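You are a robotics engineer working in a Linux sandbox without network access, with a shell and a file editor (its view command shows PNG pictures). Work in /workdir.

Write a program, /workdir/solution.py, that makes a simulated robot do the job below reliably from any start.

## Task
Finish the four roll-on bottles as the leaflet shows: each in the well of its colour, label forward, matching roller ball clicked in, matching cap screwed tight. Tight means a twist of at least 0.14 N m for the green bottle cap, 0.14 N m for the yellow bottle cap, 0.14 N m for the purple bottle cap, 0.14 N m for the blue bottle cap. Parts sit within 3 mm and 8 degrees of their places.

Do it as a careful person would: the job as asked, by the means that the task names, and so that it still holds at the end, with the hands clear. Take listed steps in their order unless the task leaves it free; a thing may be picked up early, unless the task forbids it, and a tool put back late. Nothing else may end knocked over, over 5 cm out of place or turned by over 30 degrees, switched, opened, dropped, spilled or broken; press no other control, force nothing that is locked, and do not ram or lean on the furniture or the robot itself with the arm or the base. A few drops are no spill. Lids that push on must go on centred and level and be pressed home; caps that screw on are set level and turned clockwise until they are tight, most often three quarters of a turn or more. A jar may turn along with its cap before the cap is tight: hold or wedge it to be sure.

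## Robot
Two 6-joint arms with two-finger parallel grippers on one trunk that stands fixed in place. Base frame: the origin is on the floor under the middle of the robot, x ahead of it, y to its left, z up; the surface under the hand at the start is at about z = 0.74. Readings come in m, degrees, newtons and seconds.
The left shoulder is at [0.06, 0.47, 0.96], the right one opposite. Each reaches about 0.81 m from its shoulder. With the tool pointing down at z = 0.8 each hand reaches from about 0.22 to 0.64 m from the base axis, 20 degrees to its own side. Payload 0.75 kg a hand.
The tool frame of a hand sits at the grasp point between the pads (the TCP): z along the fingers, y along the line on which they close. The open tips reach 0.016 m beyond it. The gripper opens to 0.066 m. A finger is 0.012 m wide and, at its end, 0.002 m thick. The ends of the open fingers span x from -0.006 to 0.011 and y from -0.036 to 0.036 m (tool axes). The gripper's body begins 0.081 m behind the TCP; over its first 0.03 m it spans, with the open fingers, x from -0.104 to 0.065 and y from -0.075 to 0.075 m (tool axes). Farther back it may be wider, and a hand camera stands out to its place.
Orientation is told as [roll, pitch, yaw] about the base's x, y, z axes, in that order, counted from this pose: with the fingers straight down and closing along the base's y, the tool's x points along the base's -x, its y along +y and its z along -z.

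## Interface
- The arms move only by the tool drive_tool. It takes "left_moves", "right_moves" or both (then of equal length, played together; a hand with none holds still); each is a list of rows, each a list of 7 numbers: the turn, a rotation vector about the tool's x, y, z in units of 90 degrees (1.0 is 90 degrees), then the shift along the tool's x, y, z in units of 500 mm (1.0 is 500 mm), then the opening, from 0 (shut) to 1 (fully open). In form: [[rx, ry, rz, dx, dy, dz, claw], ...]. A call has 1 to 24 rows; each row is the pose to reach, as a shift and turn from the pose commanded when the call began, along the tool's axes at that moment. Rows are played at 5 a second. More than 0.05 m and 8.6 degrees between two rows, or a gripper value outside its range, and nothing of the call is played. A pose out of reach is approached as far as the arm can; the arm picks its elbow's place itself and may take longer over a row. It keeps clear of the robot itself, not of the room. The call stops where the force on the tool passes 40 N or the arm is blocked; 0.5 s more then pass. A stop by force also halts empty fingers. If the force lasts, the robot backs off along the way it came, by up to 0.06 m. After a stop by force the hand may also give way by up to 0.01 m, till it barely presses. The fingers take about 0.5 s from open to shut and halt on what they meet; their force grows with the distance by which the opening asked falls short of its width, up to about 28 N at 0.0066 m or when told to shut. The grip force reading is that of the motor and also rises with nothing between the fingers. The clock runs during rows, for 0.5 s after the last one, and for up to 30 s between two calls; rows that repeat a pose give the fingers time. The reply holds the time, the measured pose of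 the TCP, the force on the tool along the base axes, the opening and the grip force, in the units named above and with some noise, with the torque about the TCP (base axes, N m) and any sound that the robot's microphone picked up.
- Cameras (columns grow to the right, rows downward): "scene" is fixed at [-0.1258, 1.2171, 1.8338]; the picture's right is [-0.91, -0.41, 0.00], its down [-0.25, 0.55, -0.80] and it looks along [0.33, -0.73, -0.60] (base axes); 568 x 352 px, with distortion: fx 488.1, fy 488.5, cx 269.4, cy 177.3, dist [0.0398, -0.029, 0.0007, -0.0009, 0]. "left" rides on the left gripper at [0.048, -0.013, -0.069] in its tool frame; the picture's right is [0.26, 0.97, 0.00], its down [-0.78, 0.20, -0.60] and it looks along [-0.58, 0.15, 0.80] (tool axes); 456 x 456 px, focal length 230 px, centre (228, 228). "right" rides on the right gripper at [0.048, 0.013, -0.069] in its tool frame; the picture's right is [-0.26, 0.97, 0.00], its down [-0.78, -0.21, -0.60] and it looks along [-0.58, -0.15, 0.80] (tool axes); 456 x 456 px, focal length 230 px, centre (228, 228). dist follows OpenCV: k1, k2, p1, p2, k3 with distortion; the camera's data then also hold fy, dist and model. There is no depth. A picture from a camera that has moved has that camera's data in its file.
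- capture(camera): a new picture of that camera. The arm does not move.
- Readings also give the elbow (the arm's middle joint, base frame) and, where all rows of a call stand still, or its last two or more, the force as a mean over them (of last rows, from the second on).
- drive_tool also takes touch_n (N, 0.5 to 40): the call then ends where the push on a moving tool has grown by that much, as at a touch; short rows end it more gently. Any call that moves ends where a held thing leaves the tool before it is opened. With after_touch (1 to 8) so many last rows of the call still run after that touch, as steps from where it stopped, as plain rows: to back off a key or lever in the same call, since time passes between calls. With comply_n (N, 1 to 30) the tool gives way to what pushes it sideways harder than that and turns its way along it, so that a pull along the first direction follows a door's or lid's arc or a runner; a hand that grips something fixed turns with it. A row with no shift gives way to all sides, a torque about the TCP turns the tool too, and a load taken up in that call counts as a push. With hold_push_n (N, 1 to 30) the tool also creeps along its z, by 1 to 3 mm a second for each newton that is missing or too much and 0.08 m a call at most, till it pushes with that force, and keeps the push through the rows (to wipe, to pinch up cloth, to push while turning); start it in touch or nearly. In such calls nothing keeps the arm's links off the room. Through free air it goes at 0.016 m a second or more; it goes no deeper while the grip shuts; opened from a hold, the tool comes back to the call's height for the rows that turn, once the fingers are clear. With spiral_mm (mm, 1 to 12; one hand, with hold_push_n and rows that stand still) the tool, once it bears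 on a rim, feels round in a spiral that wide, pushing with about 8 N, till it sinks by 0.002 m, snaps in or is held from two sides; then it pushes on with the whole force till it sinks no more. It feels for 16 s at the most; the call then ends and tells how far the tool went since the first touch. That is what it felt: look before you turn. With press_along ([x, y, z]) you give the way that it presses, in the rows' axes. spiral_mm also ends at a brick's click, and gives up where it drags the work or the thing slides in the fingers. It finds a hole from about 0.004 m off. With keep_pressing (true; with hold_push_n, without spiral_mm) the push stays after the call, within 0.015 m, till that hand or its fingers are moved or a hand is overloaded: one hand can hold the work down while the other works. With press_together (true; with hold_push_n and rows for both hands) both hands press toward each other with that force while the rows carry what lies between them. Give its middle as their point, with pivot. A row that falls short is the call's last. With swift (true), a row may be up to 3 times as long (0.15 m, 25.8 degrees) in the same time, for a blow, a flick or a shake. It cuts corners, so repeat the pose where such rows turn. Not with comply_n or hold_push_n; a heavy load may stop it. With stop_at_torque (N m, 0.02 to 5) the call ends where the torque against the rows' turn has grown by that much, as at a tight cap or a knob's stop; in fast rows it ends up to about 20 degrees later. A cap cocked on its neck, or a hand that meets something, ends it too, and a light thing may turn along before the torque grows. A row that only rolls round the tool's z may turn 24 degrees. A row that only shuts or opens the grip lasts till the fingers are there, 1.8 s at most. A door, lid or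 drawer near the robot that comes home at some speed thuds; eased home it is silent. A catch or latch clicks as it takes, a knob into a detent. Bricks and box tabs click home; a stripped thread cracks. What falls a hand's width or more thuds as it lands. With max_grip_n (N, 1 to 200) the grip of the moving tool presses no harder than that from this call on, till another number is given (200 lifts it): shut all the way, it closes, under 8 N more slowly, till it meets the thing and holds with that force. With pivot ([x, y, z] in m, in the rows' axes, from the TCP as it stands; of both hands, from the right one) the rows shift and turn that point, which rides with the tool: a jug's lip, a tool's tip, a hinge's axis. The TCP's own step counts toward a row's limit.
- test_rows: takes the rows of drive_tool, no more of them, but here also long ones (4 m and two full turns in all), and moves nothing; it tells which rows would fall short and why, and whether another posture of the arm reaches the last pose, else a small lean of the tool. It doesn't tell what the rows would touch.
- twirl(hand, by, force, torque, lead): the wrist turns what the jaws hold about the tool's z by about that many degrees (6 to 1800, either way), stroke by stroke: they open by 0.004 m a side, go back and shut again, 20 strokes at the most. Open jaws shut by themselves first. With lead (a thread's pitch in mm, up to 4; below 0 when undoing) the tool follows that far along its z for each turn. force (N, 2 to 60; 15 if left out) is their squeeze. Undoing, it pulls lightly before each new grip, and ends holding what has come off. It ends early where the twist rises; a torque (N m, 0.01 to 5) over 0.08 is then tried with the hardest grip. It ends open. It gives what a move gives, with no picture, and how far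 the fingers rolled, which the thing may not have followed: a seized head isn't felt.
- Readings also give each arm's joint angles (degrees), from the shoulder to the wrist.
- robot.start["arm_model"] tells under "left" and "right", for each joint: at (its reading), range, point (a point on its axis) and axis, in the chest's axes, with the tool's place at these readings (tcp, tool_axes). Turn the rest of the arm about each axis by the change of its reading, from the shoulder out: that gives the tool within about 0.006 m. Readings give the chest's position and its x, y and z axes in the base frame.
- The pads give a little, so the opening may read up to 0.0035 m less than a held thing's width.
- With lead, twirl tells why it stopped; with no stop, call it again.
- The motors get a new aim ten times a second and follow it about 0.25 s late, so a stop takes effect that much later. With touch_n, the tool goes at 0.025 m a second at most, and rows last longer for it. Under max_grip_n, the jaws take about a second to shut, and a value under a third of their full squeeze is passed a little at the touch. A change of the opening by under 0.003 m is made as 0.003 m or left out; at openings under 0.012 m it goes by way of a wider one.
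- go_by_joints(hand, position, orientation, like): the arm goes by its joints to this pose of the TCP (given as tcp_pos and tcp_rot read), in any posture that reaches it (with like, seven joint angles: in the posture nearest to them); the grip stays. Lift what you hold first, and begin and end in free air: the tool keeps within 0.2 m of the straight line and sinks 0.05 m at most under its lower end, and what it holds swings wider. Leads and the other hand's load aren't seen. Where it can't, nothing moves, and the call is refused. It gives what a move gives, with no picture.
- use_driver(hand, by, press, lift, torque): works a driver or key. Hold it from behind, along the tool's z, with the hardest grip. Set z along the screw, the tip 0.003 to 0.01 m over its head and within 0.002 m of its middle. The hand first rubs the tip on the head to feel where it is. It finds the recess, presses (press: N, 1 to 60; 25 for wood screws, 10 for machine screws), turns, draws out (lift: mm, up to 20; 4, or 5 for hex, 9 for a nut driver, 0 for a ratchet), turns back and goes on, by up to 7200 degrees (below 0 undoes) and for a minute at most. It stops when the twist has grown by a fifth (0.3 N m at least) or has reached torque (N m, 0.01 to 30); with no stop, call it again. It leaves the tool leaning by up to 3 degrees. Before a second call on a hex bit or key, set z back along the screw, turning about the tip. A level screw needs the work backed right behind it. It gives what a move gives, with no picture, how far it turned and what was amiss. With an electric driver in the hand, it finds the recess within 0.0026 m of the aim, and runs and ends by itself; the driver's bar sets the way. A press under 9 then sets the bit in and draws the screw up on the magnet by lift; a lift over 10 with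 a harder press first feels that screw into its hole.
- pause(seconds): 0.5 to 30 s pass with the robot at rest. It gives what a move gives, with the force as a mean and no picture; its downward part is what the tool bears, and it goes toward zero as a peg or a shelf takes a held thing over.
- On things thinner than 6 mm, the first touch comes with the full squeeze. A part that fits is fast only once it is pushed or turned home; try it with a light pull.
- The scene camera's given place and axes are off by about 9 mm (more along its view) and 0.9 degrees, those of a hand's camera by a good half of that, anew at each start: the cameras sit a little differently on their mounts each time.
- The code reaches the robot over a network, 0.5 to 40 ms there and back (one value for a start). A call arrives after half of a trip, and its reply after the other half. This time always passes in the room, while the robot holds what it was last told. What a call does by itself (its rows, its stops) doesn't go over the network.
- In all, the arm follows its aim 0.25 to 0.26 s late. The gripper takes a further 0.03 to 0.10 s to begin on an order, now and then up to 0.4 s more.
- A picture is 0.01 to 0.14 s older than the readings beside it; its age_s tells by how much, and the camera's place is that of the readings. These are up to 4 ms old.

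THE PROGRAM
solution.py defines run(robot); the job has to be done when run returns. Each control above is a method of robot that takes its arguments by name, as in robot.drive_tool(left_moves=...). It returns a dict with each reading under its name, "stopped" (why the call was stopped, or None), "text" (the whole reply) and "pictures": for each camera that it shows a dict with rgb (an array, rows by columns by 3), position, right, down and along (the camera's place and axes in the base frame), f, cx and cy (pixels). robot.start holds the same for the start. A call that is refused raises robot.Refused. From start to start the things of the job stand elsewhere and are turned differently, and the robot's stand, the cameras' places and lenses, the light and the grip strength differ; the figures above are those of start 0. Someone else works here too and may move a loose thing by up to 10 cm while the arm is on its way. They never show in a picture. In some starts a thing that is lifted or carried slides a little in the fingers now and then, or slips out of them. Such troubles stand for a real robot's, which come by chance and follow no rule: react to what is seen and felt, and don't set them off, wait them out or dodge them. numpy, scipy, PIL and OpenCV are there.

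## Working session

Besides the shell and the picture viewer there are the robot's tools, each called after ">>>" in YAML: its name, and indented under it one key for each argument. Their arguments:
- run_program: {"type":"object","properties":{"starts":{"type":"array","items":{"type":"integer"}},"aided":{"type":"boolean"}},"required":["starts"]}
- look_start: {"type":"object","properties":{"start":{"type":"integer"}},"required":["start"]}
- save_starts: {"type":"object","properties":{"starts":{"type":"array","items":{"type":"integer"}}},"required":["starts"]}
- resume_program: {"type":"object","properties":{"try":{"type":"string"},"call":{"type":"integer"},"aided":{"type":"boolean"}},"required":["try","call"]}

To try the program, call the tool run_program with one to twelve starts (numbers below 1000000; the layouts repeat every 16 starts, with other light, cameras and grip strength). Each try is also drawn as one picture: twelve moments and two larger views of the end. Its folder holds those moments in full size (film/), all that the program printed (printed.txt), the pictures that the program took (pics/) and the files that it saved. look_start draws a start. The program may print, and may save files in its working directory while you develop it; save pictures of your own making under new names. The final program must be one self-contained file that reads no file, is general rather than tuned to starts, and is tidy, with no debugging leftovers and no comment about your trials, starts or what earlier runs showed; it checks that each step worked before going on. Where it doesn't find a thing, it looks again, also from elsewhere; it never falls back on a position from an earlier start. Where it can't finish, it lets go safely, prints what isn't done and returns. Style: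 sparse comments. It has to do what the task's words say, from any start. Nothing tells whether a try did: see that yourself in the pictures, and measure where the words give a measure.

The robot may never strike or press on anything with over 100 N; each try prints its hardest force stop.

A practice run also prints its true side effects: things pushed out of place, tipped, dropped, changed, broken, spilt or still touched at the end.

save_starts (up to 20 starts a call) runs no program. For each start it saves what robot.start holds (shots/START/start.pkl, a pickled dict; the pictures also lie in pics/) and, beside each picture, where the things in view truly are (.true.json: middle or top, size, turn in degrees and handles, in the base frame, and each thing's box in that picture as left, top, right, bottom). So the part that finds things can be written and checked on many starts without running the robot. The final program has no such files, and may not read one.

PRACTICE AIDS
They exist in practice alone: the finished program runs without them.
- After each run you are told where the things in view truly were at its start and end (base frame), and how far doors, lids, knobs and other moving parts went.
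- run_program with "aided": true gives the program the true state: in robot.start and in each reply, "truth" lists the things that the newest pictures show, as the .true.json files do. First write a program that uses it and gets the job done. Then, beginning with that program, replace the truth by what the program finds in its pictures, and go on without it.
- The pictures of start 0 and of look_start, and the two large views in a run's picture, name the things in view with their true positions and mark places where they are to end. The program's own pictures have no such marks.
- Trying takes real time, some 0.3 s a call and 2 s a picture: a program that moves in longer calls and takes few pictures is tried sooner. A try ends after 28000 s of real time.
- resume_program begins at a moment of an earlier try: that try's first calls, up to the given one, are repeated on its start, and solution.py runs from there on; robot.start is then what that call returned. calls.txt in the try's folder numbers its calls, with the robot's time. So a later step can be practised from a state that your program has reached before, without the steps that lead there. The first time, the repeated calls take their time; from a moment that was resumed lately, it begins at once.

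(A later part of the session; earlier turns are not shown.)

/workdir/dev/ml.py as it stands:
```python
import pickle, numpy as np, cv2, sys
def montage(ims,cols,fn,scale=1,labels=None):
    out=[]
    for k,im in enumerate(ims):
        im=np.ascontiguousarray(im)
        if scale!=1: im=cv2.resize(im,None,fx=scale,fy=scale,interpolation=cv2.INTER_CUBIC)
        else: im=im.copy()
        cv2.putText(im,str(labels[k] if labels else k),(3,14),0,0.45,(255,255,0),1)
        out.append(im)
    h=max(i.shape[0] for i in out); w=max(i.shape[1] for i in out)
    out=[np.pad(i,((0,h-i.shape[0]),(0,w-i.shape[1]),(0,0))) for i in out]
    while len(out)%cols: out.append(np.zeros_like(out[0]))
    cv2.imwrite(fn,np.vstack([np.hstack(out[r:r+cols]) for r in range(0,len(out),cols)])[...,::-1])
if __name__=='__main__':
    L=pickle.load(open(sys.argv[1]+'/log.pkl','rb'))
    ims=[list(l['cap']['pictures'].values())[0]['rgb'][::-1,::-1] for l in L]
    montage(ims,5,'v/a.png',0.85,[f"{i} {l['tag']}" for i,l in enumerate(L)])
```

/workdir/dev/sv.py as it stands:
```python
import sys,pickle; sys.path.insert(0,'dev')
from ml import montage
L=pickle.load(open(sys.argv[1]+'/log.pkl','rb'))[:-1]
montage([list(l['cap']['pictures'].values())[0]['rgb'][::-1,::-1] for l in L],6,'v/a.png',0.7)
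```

View /workdir/v/a.png

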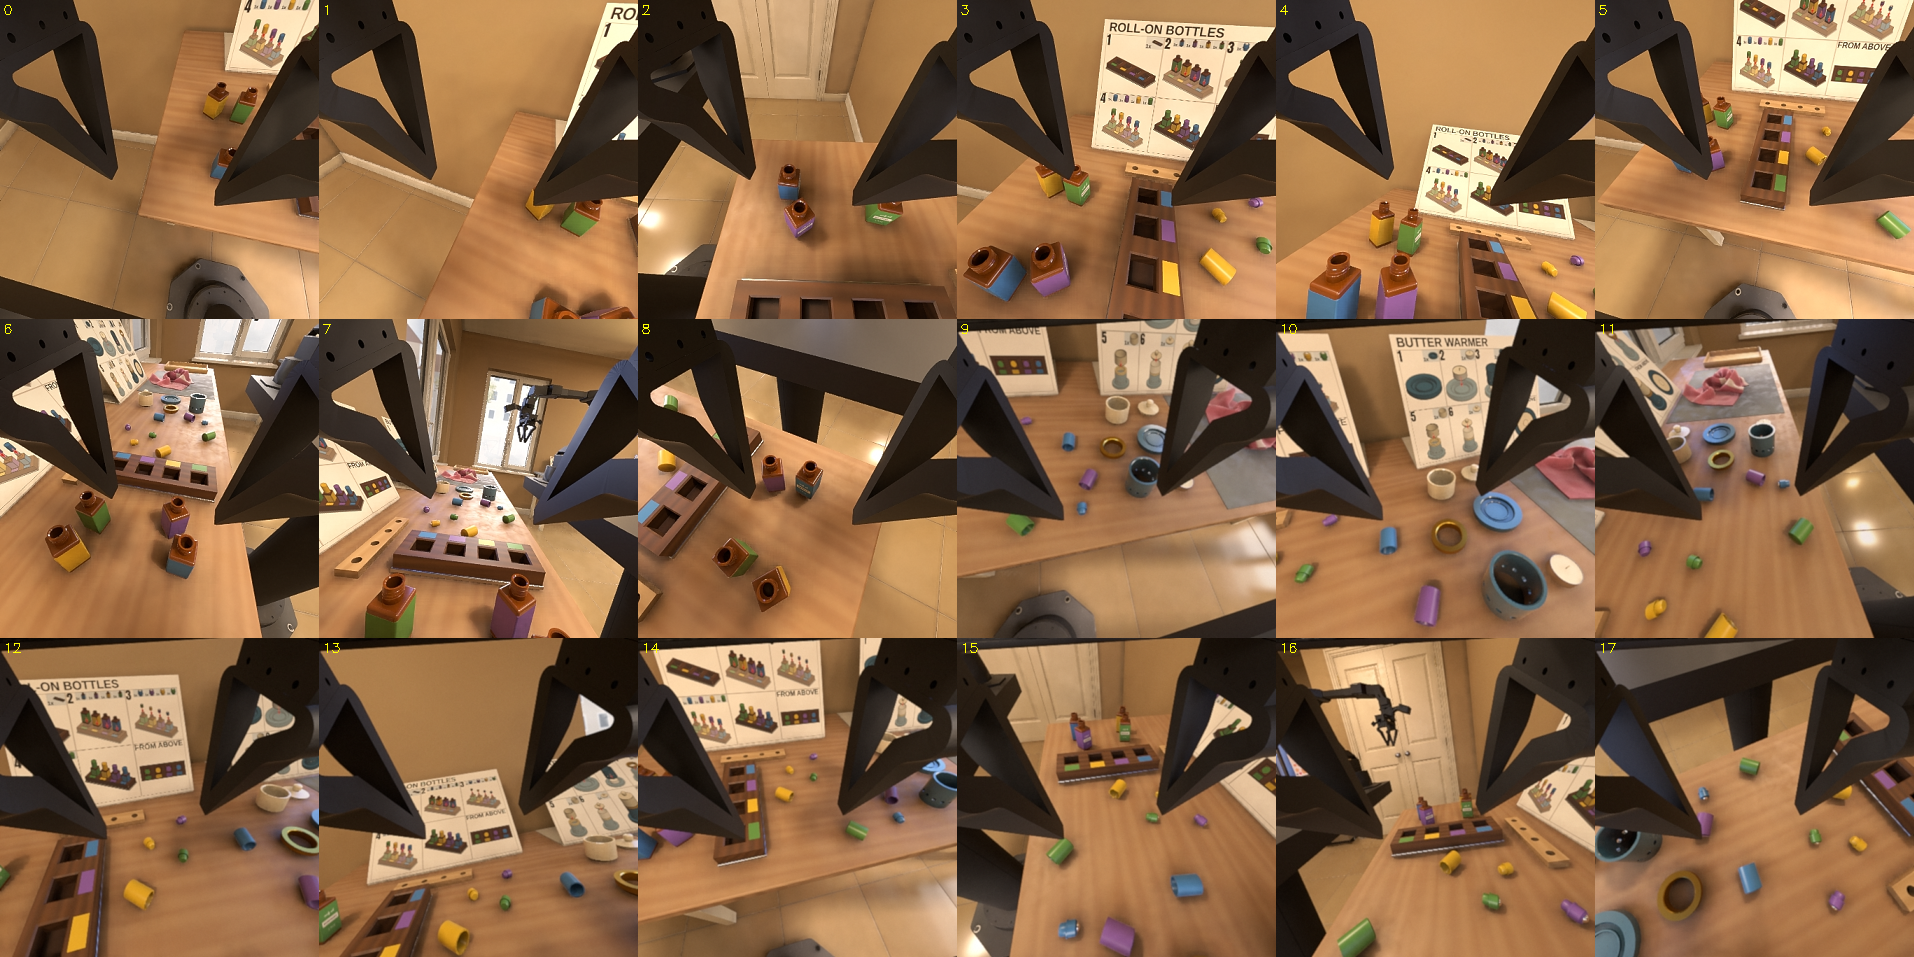

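```bash
mkdir -p /workdir/src; cd /workdir; cat > src/a_geo.py <<'E'
"""Finishes four roll-on bottles: bottles into the rack, rollers clicked in, caps screwed tight."""
import itertools

import cv2
import numpy as np
from scipy.spatial.transform import Rotation

COLOURS = ('green', 'yellow', 'purple', 'blue')
TABLE = 0.74
MM = 0.001
DEG = np.pi / 180
UP = np.array([0., 0., 1.])


class Trouble(Exception):
    """A step did not work."""


# ---------------------------------------------------------------- geometry

def rot_x(a):
    c, s = np.cos(a), np.sin(a)
    return np.array([[1., 0, 0], [0, c, -s], [0, s, c]])


def rot_y(a):
    c, s = np.cos(a), np.sin(a)
    return np.array([[c, 0, s], [0, 1., 0], [-s, 0, c]])


def rot_z(a):
    c, s = np.cos(a), np.sin(a)
    return np.array([[c, -s, 0], [s, c, 0], [0, 0, 1.]])


def turn(vector):
    return cv2.Rodrigues(np.asarray(vector, float))[0]


def pose(R=None, p=(0, 0, 0)):
    T = np.eye(4)
    T[:3, 3] = p
    if R is not None:
        T[:3, :3] = R
    return T


def inv(T):
    return pose(T[:3, :3].T, -T[:3, :3].T @ T[:3, 3])


def apply(T, points):
    return np.asarray(points) @ T[:3, :3].T + T[:3, 3]


def shifted(T, by):
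    return pose(T[:3, :3], T[:3, 3] + by)


def twist(x):
    return pose(turn(x[3:6]), x[:3])


def untwist(T):
    return np.concatenate([T[:3, 3], Rotation.from_matrix(T[:3, :3]).as_rotvec()])


def norm(v):
    return float(np.linalg.norm(v))


def unit(v):
    return np.asarray(v) / (norm(v) + 1e-12)


def wrap(angle, period=2 * np.pi):
    return (angle + period / 2) % period - period / 2


def heading(v):
    return np.arctan2(v[1], v[0])


def ramp(x, a, b):
    return np.clip((x - a) / (b - a), 0, 1)


def box(x, y, z):
    """Corners of a box whose extents are given in mm."""
    return np.array(list(itertools.product(x, y, z)), float) * MM


def lathe(*profile, n=32):
    """Points of a round body whose (radius, height) pairs are given in mm."""
    a = np.arange(n) * 2 * np.pi / n
    return np.vstack([np.column_stack([r * np.cos(a), r * np.sin(a), np.full(n, z)]) for r, z in profile]) * MM


# ---------------------------------------------------------------- kinematics

DOWN = np.diag([-1., 1., -1.])
SIDES = {'left': 1, 'right': -1}
UPPER_ARM, ELBOW_BEND = np.hypot(0.3, 0.05955), np.arctan2(0.05955, 0.3)
FOREARM, HAND = 0.3, 0.1997


def facing(yaw, lean=0., roll=0.):
    """Tool axes with the fingers leaning toward the heading yaw and the camera behind them."""
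    return rot_z(yaw) @ rot_x(roll) @ rot_y(-lean) @ DOWN


def forward(shoulder, q):
    """The tool's pose and the elbow's place at the joint angles q."""
    waist = rot_z(q[0])
    elbow = shoulder + waist @ rot_y(q[1] + ELBOW_BEND)[:, 2] * UPPER_ARM
    forearm = waist @ rot_y(q[1] + q[2])
    R = forearm @ rot_z(q[3]) @ rot_y(q[4]) @ rot_z(q[5])
    return pose(R, elbow + forearm[:, 2] * FOREARM + R[:, 2] * HAND), elbow


def backward(shoulder, T):
    """The joint angles for a tool pose; out of reach, the arm is stretched toward it."""
    w = T[:3, 3] - T[:3, 2] * HAND - shoulder
    waist = heading(w)
    bend = np.arccos(np.clip((w @ w - UPPER_ARM ** 2 - FOREARM ** 2) / (2 * UPPER_ARM * FOREARM), -1, 1))
    upper = np.arctan2(np.hypot(w[0], w[1]), w[2]) - np.arctan2(FOREARM * np.sin(bend),
                                                                UPPER_ARM + FOREARM * np.cos(bend))
    M = (rot_z(waist) @ rot_y(upper + bend)).T @ T[:3, :3]
    return np.array([waist, upper - ELBOW_BEND, bend + ELBOW_BEND, np.arctan2(M[1, 2], M[0, 2]),
                     np.arccos(np.clip(M[2, 2], -1, 1)), np.arctan2(M[2, 1], -M[2, 0])])


E
cat > src/b_vis.py <<'E'
# ---------------------------------------------------------------- pictures

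WOOD = np.array([0.32, -0.46])
MOUNTS = {'left': pose(turn(np.radians([-31.15, -23.98, 72.42])), [0.0478, -0.0127, -0.069]),
          'right': pose(turn(np.radians([-25.7, -33.37, 100.8])), [0.0478, 0.0127, -0.069])}
BLADE = np.array([[8.09, 0.3, 15.56], [7.9, 1.93, 15.97], [-1.49, 0, 14.31], [18.69, 24.43, -36.39],
                  [-27.33, 7.26, -57.08], [18, 5.5, -37.8], [-1.3, 1, 13.8]]) * MM
KNUCKLE = np.array([[18, 5, -34], [25, 5, -41], [25, 26, -41], [19, 26, -35], [20, 6, -62], [20, 27, -62],
                    [-27, 7, -53], [-27, 7, -62], [-27, 26, -62], [25, 6, -52], [25, 27, -52]]) * MM


def jaws(shape, width):
    return [(shape + [0, width / 2, 0]) * [1, sign, 1] for sign in (-1, 1)]


def sample(image, uv):
    uv = uv.astype(np.float32)
    return cv2.remap(image, uv[..., 0], uv[..., 1], cv2.INTER_LINEAR, borderMode=cv2.BORDER_REPLICATE)


class View:
    """A hand camera's picture; u and v are its log colour ratios, balanced on the wooden table."""

    def __init__(self, picture, arm=None, joints=None, width=0.066):
        self.rgb = np.asarray(picture['rgb'], np.float32)
        self.f, self.centre = picture['f'], np.array([picture['cx'], picture['cy']]) - 0.5
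        self.arm, self.joints, self.width = arm, joints, width
        smooth = cv2.GaussianBlur(self.rgb, (0, 0), 0.7)
        log = np.log(smooth + 4)
        u, v, self.value = log[..., 0] - log[..., 1], log[..., 2] - log[..., 1], smooth.max(2)
        wood = (abs(u - WOOD[0] - 0.03) < 0.15) & (abs(v - WOOD[1]) < 0.25) & (self.value > 60)
        self.wood = np.array([np.median(u[wood]), np.median(v[wood])]) if wood.mean() > 0.05 else WOOD
        cast = np.clip(self.wood - WOOD, -0.1, 0.1) * 0.7
        self.u, self.v = (u - cast[0]).astype(np.float32), (v - cast[1]).astype(np.float32)
        self.scores = {}

    @property
    def tool(self):
        return self.arm.tool_at(self.joints)

    @property
    def camera(self):
        return self.tool @ self.arm.mount

    def fingers(self):
        back = inv(self.arm.mount)
        return [apply(back, jaw) for shape in (BLADE, KNUCKLE) for jaw in jaws(shape, self.width)]

    def score(self, name):
        if name not in self.scores:
            u, v, value = self.u, self.v, self.value
            if name == 'green':
                m = np.minimum(ramp(u, 0.12, -0.12), ramp(v - 0.3 * u, -0.15, -0.35)) * ramp(value, 14, 30)
            elif name == 'blue':
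                m = np.minimum(ramp(u, 0.04, -0.16), ramp(v, -0.3, -0.1)) * ramp(value, 25, 45)
            elif name == 'purple':
                m = np.minimum(ramp(u, 0.02, 0.14), ramp(v - 0.6 * np.maximum(u - 0.42, 0), -0.12, 0.16))
                m = m * ramp(value, 25, 45)
            elif name == 'yellow':
                m = np.minimum(ramp(u, 0.56, 0.44), ramp(u, -0.02, 0.1))
                m = np.minimum(m, ramp(v + 0.9 * (u - 0.28), -0.62, -0.92)) * ramp(value, 35, 60)
            elif name == 'amber':
                m = np.minimum(ramp(v, -0.7, -1.0), ramp(u, 0.42, 0.54)) * ramp(value, 14, 30)
            else:
                m = -0.8 * np.log(value + 10)
            self.scores[name] = m.astype(np.float32)
        return self.scores[name]

    def project(self, points):
        return points[..., :2] / np.maximum(points[..., 2:], 1e-3) * self.f + self.centre

    def within(self, uv, margin=3):
        return ((uv > margin) & (uv < np.array(self.value.shape[::-1]) - 1 - margin)).all(-1)

    def on_plane(self, uv, height, camera):
        ray = camera[:3, :3] @ np.append((uv - self.centre) / self.f, 1)
        return camera[:3, 3] + ray * (height - camera[2, 3]) / min(ray[2], -1e-3)

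    def mask(self, shapes, grow=0):
        m = np.zeros(self.value.shape, np.uint8)
        for shape in shapes:
            if shape[:, 2].min() > 0.002:
                cv2.fillConvexPoly(m, np.round(Hull(self, shape).uv).astype(np.int32), 1)
        return cv2.dilate(m, np.ones((2 * grow + 1,) * 2, np.uint8)) > 0


class Hull:
    """The outline of a convex shape in a picture."""

    def __init__(self, view, shape):
        uv = view.project(shape)
        order = cv2.convexHull(uv.astype(np.float32), returnPoints=False)[:, 0]
        self.points, self.uv = shape[order], uv[order]
        edge = np.roll(self.uv, -1, 0) - self.uv
        self.lengths = np.linalg.norm(edge, axis=1) + 1e-9
        self.normals = np.column_stack([edge[:, 1], -edge[:, 0]]) / self.lengths[:, None]

    def holds(self, uv, margin=0.):
        return (uv @ self.normals.T - (self.uv * self.normals).sum(1) < margin).all(1)

    def samples(self, step):
        ends = np.concatenate([[0], np.cumsum(self.lengths)])
        along = np.arange(step / 2, min(ends[-1], 4000), step)
        k = np.searchsorted(ends, along) - 1
        a = along - ends[k]
        sharp = (self.normals * np.roll(self.normals, 1, 0)).sum(1) < 0.8
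        keep = ~(sharp[k] & (a < 1.2) | np.roll(sharp, -1)[k] & (self.lengths[k] - a < 1.2))
        a = (a / self.lengths[k])[:, None]
        start, end = self.points[k], np.roll(self.points, -1, 0)[k]
        a = a * start[:, 2:] / (a * start[:, 2:] + (1 - a) * end[:, 2:])
        return (start * (1 - a) + end * a)[keep], self.normals[k][keep]


def outline(view, shapes, covers, step=2.):
    """Points (camera frame) and picture normals on the visible border of a union of convex shapes."""
    hulls = [Hull(view, shape) for shape in shapes if shape[:, 2].min() > 0.01]
    covers = [Hull(view, shape) for shape in covers if shape[:, 2].min() > 0.002]
    rows = [np.zeros((0, 5))]
    for hull in hulls:
        points, normals = hull.samples(step)
        uv = view.project(points)
        keep = view.within(uv)
        for other in hulls:
            if other is not hull:
                keep &= ~other.holds(uv + 0.6 * normals, 0.3)
        for cover in covers:
            keep &= ~cover.holds(uv, 2.5)
        rows.append(np.hstack([points, normals])[keep])
    rows = np.vstack(rows)
    return rows[:, :3], rows[:, 3:]


def find_edges(view, name, uv, normals, reach):
    """How far along each normal the colour ends, and how clear that edge is."""
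    half = int(2 * reach)
    t = np.arange(-half - 6, half + 7) * 0.5
    total = np.cumsum(sample(view.score(name), uv[:, None] + t[:, None] * normals[:, None]), 1)
    i = np.arange(6, 2 * half + 7)
    fall = (total[:, i - 1] - total[:, i - 5] - total[:, i + 4] + total[:, i]) / 4
    best = np.argmax(fall * (1 - 0.35 * (t[i] / reach) ** 2), 1)
    offset, fine = t[i][best], np.arange(-12, 13) * 0.25
    for _ in range(2):
        profile = sample(view.rgb, uv[:, None] + (offset[:, None] + fine)[..., None] * normals[:, None])
        contrast = profile[:, 2:6].mean(1) - profile[:, -6:-2].mean(1)
        level = np.einsum('ntc,nc->nt', profile, contrast)
        slope = np.maximum(level[:, :-2] - level[:, 2:], 0)[:, 3:-3] ** 2
        offset = offset + (slope * fine[4:-4]).sum(1) / (slope.sum(1) + 1e-9)
    clear = ramp(fall[np.arange(len(uv)), best], 0.2, 0.5) * ramp(np.linalg.norm(contrast, axis=1), 6, 25)
    return offset, clear


class Fit:
    """Moves a rigid model until its outline lies on the picture's colour edges.

    model(T) lists (colour, shapes, covers) in the camera frame for the model's pose T there. The guess
    is trusted to spread (three shifts, three turns) along axes, given in the camera frame.
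    """

    def __init__(self, view, model, guess, spread, axes=None, start=None, reaches=(6, 4, 3, 2)):
        self.T = guess if start is None else start
        self.good = self.seen = 0.
        self.axes = np.eye(3) if axes is None else axes
        prior = np.diag(np.append(spread, 0.15) ** -2.)
        for reach in reaches:
            found = self.measure(view, model, reach)
            if found is None:
                self.good = self.seen = 0.
                return
            J, offset, clear = found
            back = np.append(self.difference(guess), 0)
            x, scale = np.zeros(7), max(0.5, 0.3 * reach)
            for _ in range(6):
                weight = clear / (1 + ((offset - J @ x) / scale) ** 2) ** (2 if reach <= 3 else 1) / (1.4 * scale) ** 2
                data = J.T @ (J * weight[:, None])
                x = np.linalg.solve(data + prior, J.T @ (weight * offset) + prior @ back)
            self.T = pose(turn(self.axes @ x[3:6]) @ self.T[:3, :3], self.T[:3, 3] + self.axes @ x[:3])
        error = offset - J @ x
        hits = clear * np.exp(-0.5 * (error / 0.8) ** 4)
        self.good, self.seen = hits.mean(), 2 * hits.sum()
        self.spread = np.sqrt(np.diag(np.linalg.inv(data + prior)))[:6]
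        pull = J.T @ (weight * error)
        share = data[:6, 6] / (data[6, 6] + prior[6, 6])
        self.information = data[:6, :6] - np.outer(share, data[6, :6])
        self.pull = pull[:6] - share * (pull[6] - prior[6, 6] * x[6])

    def difference(self, T):
        """The shift and turn from the fitted pose to T, along the fit's axes."""
        spin = Rotation.from_matrix(T[:3, :3] @ self.T[:3, :3].T).as_rotvec()
        return np.concatenate([(T[:3, 3] - self.T[:3, 3]) @ self.axes, spin @ self.axes])

    def measure(self, view, model, reach):
        rows = []
        for name, shapes, covers in model(self.T):
            points, normals = outline(view, shapes, covers)
            if len(points):
                g = np.column_stack([normals, -(normals * points[:, :2]).sum(1) / points[:, 2]]) * view.f / points[:, 2:]
                rows.append(np.column_stack([g @ self.axes, np.cross(points - self.T[:3, 3], g) @ self.axes,
                                             np.ones(len(g)),
                                             *find_edges(view, name, view.project(points), normals, reach)]))
        if sum(map(len, rows)) < 8:
            return None
        rows = np.vstack(rows)
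        return rows[:, :7], rows[:, 7], rows[:, 8]


def best_shift(view, model, T, shifts, blur=1.5):
    """Of the shifts (camera frame), the one that puts the model's outline best on its colour's edge."""
    total = np.zeros(len(shifts))
    for name, shapes, covers in model(T):
        points, normals = outline(view, shapes, covers, 5.)
        if len(points):
            uv, score = view.project(points + shifts[:, None]), cv2.GaussianBlur(view.score(name), (0, 0), blur)
            total += np.clip(sample(score, uv - 2.5 * normals) - sample(score, uv + 2.5 * normals), -0.1, 0.6).sum(1)
    return shifted(T, shifts[np.argmax(total)])


def lattice(reach, step):
    ticks = [np.arange(-r, r + 1e-9, step) for r in np.broadcast_to(reach, 3)]
    return np.stack(np.meshgrid(*ticks), -1).reshape(-1, 3)


def find_mount(views, side):
    """The camera's true place on the hand, from where it sees the open fingers."""
    first = views[0]
    mean = View(dict(rgb=np.mean([view.rgb for view in views], 0), f=first.f,
                     cx=first.centre[0] + 0.5, cy=first.centre[1] + 0.5))
    pairs = list(zip(jaws(BLADE, first.width), jaws(KNUCKLE, first.width)))

    def model(T):
        return [('dark', [apply(T, blade)], [apply(T, knuckle)]) for blade, knuckle in pairs]

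    guess = inv(MOUNTS[side])
    start = best_shift(mean, model, guess, lattice(18 * MM, 1.5 * MM))
    fit = Fit(mean, model, guess, [5 * MM] * 3 + [0.3 * DEG] * 3, start=start, reaches=(6, 4, 3, 2, 2))
    return inv(fit.T), fit.good


E
cat > src/c_things.py <<'E'
# ---------------------------------------------------------------- the things

PITCH, RACK_TOP, WELL_Y, WELL_FLOOR = 55.0, 32.2, 6.0, 4.0
BOTTLE_HEIGHT = 74.0
PATCHES = [box([x - 15.27, x + 15.27], [-33.3, -15.7], [RACK_TOP]) for x in (np.arange(4) - 1.5) * PITCH]
SLEEVE = [np.array([[x, y, z] for x, y in ((14.4, -14.8), (14.8, -14.4), (14.8, 14.4), (14.4, 14.8))
                    for z in (5.4, 51.5)]) @ rot_z(k * np.pi / 2).T * MM for k in range(4)]
BODIES = {
    'rack': [box([-118, 118], [-38, 38], [0, RACK_TOP])],
    'bottle': [box([-15, 15], [-15, 15], [0, 57]), lathe((9, 57), (9, BOTTLE_HEIGHT), n=12)],
    'roller': [lathe((5.24, -11.5), (6.34, -10.08), (6.34, -3.67)), lathe((8.7, -3.67), (8.7, -2)),
               lathe((7.92, -2), (7.92, 6.16), (5.58, 8.44))],
    'cap': [lathe((12.5, -16.5), (12.5, 15.3), (11.2, 16.5))],
}
BALL = lathe((4.6, 8.5), (3.6, 10.3), (1.5, 11.5), n=12)
LYING = {'roller': (8.6 * MM, 95 * DEG), 'cap': (12.5 * MM, 90 * DEG)}


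def resting(kind, x, y, yaw):
    """The pose of a thing on the table; a lying one's z runs from its lower end to its head, along yaw."""
    height, tilt = LYING.get(kind, (0, 0))
    return pose(rot_z(yaw) @ rot_y(tilt), [x, y, TABLE + height])


def seen_faces(T):
    eye = inv(T)[:3, 3]
    return [k for k in range(4) if rot_z(k * np.pi / 2)[:, 0] @ eye > 0.025]


class Thing:
    """The rack, a bottle (label on its -y), a roller or a cap. state: lost, loose, held or fitted."""

    def __init__(self, kind, colour=None, T=None):
        self.kind, self.colour, self.T = kind, colour, T
        self.state = 'lost' if T is None else 'loose'
        self.clues = []

    def __str__(self):
        return f'{self.colour} {self.kind}' if self.colour else self.kind

    @property
    def place(self):
        return self.T[:3, 3]

    @property
    def yaw(self):
        return heading(self.T[:3, 2 if self.kind in LYING else 0])

    def model(self, covers):
        """Its coloured parts for a Fit."""
        def parts(T):
            if self.kind == 'rack':
                return [(colour, [apply(T, patch)], covers) for colour, patch in zip(COLOURS, PATCHES)]
            shapes = [SLEEVE[k] for k in seen_faces(T)] if self.kind == 'bottle' else BODIES[self.kind]
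            own = [apply(T, BALL)] if self.kind == 'roller' and T[:3, 2] @ unit(T[:3, 3]) < 0.3 else []
            return [(self.colour, [apply(T, shape) for shape in shapes], covers + own)]
        return parts


COMPASS = np.array([[np.cos(a), np.sin(a)] for a in np.arange(24) * np.pi / 12])
GUESSES = {'bottle': (np.arange(0, 90, 10) * DEG, 28 * MM), 'cap': (np.arange(0, 180, 10) * DEG, 12.5 * MM),
           'roller': (np.arange(0, 360, 15) * DEG, 8.6 * MM), 'patch': (np.arange(0, 180, 10) * DEG, RACK_TOP * MM)}


def blobs(view, colour):
    """Extents in all directions of the colour's blobs that neither a finger nor the border cuts."""
    hidden = view.mask(view.fingers(), 3)
    mask = ((view.score(colour) > 0.5) & ~hidden).astype(np.uint8)
    mask = cv2.morphologyEx(cv2.morphologyEx(mask, cv2.MORPH_CLOSE, np.ones((3, 3))), cv2.MORPH_OPEN, np.ones((2, 2)))
    beside = cv2.dilate(hidden.astype(np.uint8), np.ones((3, 3))) > 0
    for contour in cv2.findContours(mask, cv2.RETR_EXTERNAL, cv2.CHAIN_APPROX_NONE)[0]:
        uv = contour[:, 0]
        if cv2.contourArea(contour) > 40 and (beside[uv[:, 1], uv[:, 0]] | ~view.within(uv, 1)).mean() < 0.12:
            yield uv.mean(0) - 0.5, ((uv - 0.5) @ COMPASS.T).max(0) + 0.4


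def match_blob(view, camera, kind, middle, extent):
    """The kind's resting poses that would show such a blob, as (misfit, x, y, yaw), the best first."""
    yaws, height = GUESSES[kind]
    spot, back = view.on_plane(middle, TABLE + height, camera), inv(camera)
    if not (0.15 < spot[0] < 0.8 and abs(spot[1]) < 0.55 and norm(spot - camera[:3, 3]) < 0.48):
        return []
    found = []
    for yaw in yaws:
        T = back @ resting(kind, spot[0], spot[1], yaw)
        shapes = ([PATCHES[0] - PATCHES[0].mean(0) * [1, 1, 0]] if kind == 'patch' else
                  [SLEEVE[k] for k in seen_faces(T)] if kind == 'bottle' else BODIES[kind])
        if not shapes:
            continue
        shown = ((view.project(apply(T, np.vstack(shapes))) - middle) @ COMPASS.T).max(0)
        difference = extent - COMPASS @ middle - shown
        shift = 2 * difference @ COMPASS / len(COMPASS)
        rest, size = difference - COMPASS @ shift, shown.mean()
        scale = rest.mean() / size
        form = np.std(rest - scale * (shown - COMPASS @ (2 * shown @ COMPASS / len(COMPASS))))
        misfit = np.hypot(form / (0.3 + 0.025 * size), scale / (0.07 + 0.5 / size))
        found.append((misfit, *view.on_plane(middle + shift, TABLE + height, camera)[:2], yaw))
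    return sorted(found)


def candidates(view, colours=COLOURS):
    """What the picture's blobs may be, as (kind, colour, weight, x, y, yaw)."""
    camera, found = view.camera, []
    for colour in colours:
        for middle, extent in blobs(view, colour):
            fits = {kind: matches[0] for kind in GUESSES
                    for matches in [match_blob(view, camera, kind, middle, extent)] if matches}
            for kind, (misfit, x, y, yaw) in fits.items():
                if misfit < min(3., min(f[0] for f in fits.values()) + 1):
                    size = min(1., (extent - COMPASS @ middle).mean() / 12)
                    found.append((kind, colour, size * np.exp(-misfit ** 2 / 4), x, y, yaw))
    return found


E
cat > dev/off.py <<'E'
import pickle,sys,glob,time,json
sys.path.insert(0,'/workdir/dev')
from ml import montage
for f in sorted(glob.glob('/workdir/src/[a-y]_*.py')): exec(compile(open(f).read(),f,'exec'))
np.set_printoptions(precision=2,suppress=True,linewidth=220)
def draw(view,shapes,col=(255,0,0),im=None,k=3):
    if im is None: im=cv2.resize(view.rgb.astype('u1'),None,fx=k,fy=k,interpolation=cv2.INTER_CUBIC)
    for X in shapes:
        if X[:,2].min()>.002: cv2.polylines(im,[np.round(((Hull(view,X).uv+.5)*k-.5)*16).astype(np.int32)],True,col,1,cv2.LINE_AA,4)
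    return im
NAME={'bottle':'%s roll-on bottle','cap':'%s bottle cap','roller':'%s roller ball insert'}
def tname(t): return 'bottle rack' if t.kind=='rack' else NAME[t.kind]%t.colour
STARTS=[0,1,2,3,5,6,7,9,10,12,14,15]
E
cat > dev/t12.py <<'E'
exec(open('dev/off.py').read())
class A:
    def __init__(s,side,start):
        s.side=side; s.shoulder=np.array([.06,.47*SIDES[side],.96]); s.mount=MOUNTS[side]
        rd=pose(Rotation.from_euler('xyz',start[side+'_tcp_rot'],degrees=True).as_matrix()@DOWN,start[side+'_tcp_pos']); s.told=inv(rd)@told(start['pictures'][side])
    def tool_at(s,q): return forward(s.shoulder,q)[0]
def told(p): return pose(Rotation.from_matrix(np.column_stack([p['right'],p['down'],p['along']])).as_matrix(),p['position'])
for st in STARTS:
    L=pickle.load(open(f'runs/007_start{st}/log.pkl','rb')); start=L.pop()['start']; TR={t['name']:t for l in L for t in l['cap']['truth']}
    t0=time.time(); C=[]
    for s in SIDES:
        a=A(s,start); V=[View(l['cap']['pictures'][s],a,backward(a.shoulder,told(l['cap']['pictures'][s])@inv(a.told))) for l in L if l['side']==s]
        a.mount,g=find_mount(V,s); print(st,s,untwist(a.mount@inv(MOUNTS[s]))[3:]/DEG,(a.mount-MOUNTS[s])[:3,3]*1e3,'%.2f'%g,end=' | ')
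        for v in V: C+=candidates(v)
    print('%.1fs'%(time.time()-t0)); out=''
    for k in('bottle','roller','cap'):
        for c in COLOURS:
            X=np.array([x[2:] for x in C if x[:2]==(k,c)]).reshape(-1,4); d=np.linalg.norm(X[:,1:3]-TR[NAME[k]%c]['centre'][:2],axis=1); f=X[d>.04]
            fw=max([f[np.linalg.norm(f[:,1:3]-x[1:3],axis=1)<.03,0].sum() for x in f],default=0)
            out+=' %s%s %.1f/%.1f'%(c[0],k[0],X[d<.04,0].sum(),fw)
    print('   ',out)
E
python3 dev/t12.py
```

```text
0 left [ 0.08  0.03 -0.38] [ 8.89 -4.11 -1.58] 0.99 | 0 right [ 0.36  0.27 -0.08] [ 0.09 -2.42  1.5 ] 0.99 | 1.5s
     gb 2.8/0.6 yb 1.8/0.4 pb 1.1/0.0 bb 5.1/0.3 gr 2.7/0.5 yr 4.4/0.4 pr 3.4/0.4 br 3.5/0.8 gc 5.8/0.5 yc 3.4/0.6 pc 1.7/0.9 bc 2.3/0.5
1 left [ 0.46  0.02 -0.5 ] [-0.43  1.74 -1.8 ] 0.99 | 1 right [0.2  0.29 0.01] [ 1.88  1.93 -2.97] 0.95 | 2.4s
     gb 1.3/1.6 yb 0.9/0.7 pb 3.6/0.0 bb 2.1/0.0 gr 3.5/0.3 yr 4.4/0.5 pr 4.9/0.3 br 4.4/0.2 gc 4.2/0.3 yc 3.7/0.4 pc 0.9/0.3 bc 2.7/1.1
2 left [ 0.42 -0.38  0.18] [ 1.06 -4.84  0.45] 0.99 | 2 right [-0.03 -0.11 -0.06] [-0.97  0.58  6.54] 0.96 | 3.0s
     gb 1.5/0.0 yb 2.2/0.5 pb 6.5/0.0 bb 2.3/0.0 gr 2.3/0.1 yr 3.9/0.3 pr 3.4/0.8 br 1.7/0.8 gc 5.2/0.1 yc 2.3/1.4 pc 4.8/0.2 bc 6.2/1.7
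3 left [-0.16  0.27 -0.29] [ 9.45  2.57 -0.88] 0.99 | 3 right [ 0.14  0.28 -0.07] [-2.78 -1.98 -0.77] 0.95 | 2.9s
     gb 7.9/0.0 yb 4.1/0.0 pb 4.4/0.0 bb 1.4/0.1 gr 2.7/0.5 yr 3.1/0.0 pr 6.2/0.0 br 3.6/0.4 gc 3.2/0.9 yc 0.7/1.8 pc 6.1/0.9 bc 4.7/0.2
5 left [-0.14 -0.03 -0.56] [-5.16 -0.62  3.79] 0.94 | 5 right [ 0.25 -0.02  0.01] [-4.84 -0.35 -2.61] 0.90 | 2.7s
     gb 2.8/0.0 yb 5.2/0.7 pb 1.9/0.0 bb 2.1/0.1 gr 2.6/0.0 yr 2.3/0.2 pr 1.9/0.6 br 1.4/0.8 gc 2.7/0.4 yc 3.0/1.5 pc 2.3/0.7 bc 3.2/0.4
6 left [ 0.09 -0.49 -0.16] [ 4.22  2.03 -9.43] 0.99 | 6 right [0.06 0.01 0.05] [  6.98  -1.01 -12.1 ] 0.97 | 2.9s
     gb 2.5/0.5 yb 2.3/0.0 pb 1.4/0.0 bb 1.6/0.0 gr 5.3/0.1 yr 5.9/0.5 pr 3.2/0.3 br 2.0/0.5 gc 2.9/0.1 yc 5.4/1.8 pc 2.8/0.5 bc 3.3/0.7
7 left [ 0.39 -0.51  0.29] [11.51 -2.06 -8.56] 0.99 | 7 right [0.06 0.28 0.07] [-5.64  1.61 10.58] 0.97 | 3.0s
     gb 4.5/0.9 yb 3.3/0.8 pb 4.9/0.0 bb 2.3/0.1 gr 3.8/0.7 yr 4.0/0.3 pr 3.7/0.7 br 2.4/0.6 gc 3.1/0.3 yc 2.4/1.2 pc 4.0/0.2 bc 4.3/0.5
9 left [-0.33 -0.31  0.05] [-5.88  1.87  8.96] 0.99 | 9 right [ 0.52 -0.43  0.65] [-2.2   1.72 -0.52] 0.97 | 2.8s
     gb 1.6/0.0 yb 3.7/0.1 pb 4.6/0.0 bb 3.0/0.3 gr 5.1/0.3 yr 4.3/0.5 pr 3.0/0.0 br 3.8/0.1 gc 6.4/0.7 yc 4.0/2.2 pc 4.3/0.7 bc 4.0/0.2
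10 left [-0.23 -0.29 -0.12] [-1.15  0.98  7.66] 0.97 | 10 right [-0.09 -0.23  0.13] [ 2.04 -4.52 -2.27] 0.91 | 2.8s
     gb 3.1/0.0 yb 2.6/0.0 pb 2.8/0.6 bb 1.7/0.0 gr 1.5/0.1 yr 2.8/0.0 pr 3.1/0.8 br 1.6/1.2 gc 4.2/0.7 yc 4.5/2.3 pc 7.1/0.0 bc 5.1/0.2
12 left [-0.24  0.2   0.21] [-7.23 -2.06  1.87] 0.93 | 12 right [ 0.28  0.24 -0.17] [-5.65  4.19  0.38] 0.98 | 2.9s
     gb 3.6/0.0 yb 1.1/0.0 pb 4.0/0.0 bb 1.9/0.7 gr 1.7/0.4 yr 5.2/0.3 pr 5.5/0.0 br 1.1/0.3 gc 3.7/0.5 yc 6.2/0.9 pc 4.2/0.5 bc 3.7/0.4
14 left [ 0.13  0.07 -0.37] [-2.82 -4.95 -3.36] 0.84 | 14 right [ 0.07 -0.44  0.38] [-5.35 -2.99  2.7 ] 0.87 | 2.9s
     gb 0.0/0.7 yb 0.5/0.5 pb 1.1/0.0 bb 0.3/0.5 gr 1.0/1.0 yr 2.0/1.0 pr 3.0/1.2 br 3.1/0.6 gc 3.5/1.5 yc 2.0/1.3 pc 3.1/0.6 bc 3.5/0.3
15 left [ 0.18  0.3  -0.36] [ 0.58 -2.27  2.34] 0.98 | 15 right [ 0.22 -0.58 -0.16] [  5.1    1.25 -11.42] 1.00 | 2.1s
     gb 1.6/0.4 yb 4.0/0.0 pb 2.4/0.0 bb 2.2/0.0 gr 3.5/0.4 yr 5.1/0.2 pr 5.8/0.5 br 5.0/0.3 gc 6.4/0.5 yc 5.1/0.4 pc 3.7/0.5 bc 6.2/0.5
```

```bash
cd /workdir; python3 dev/sv.py runs/007_start14
```

```text
(no output)
```

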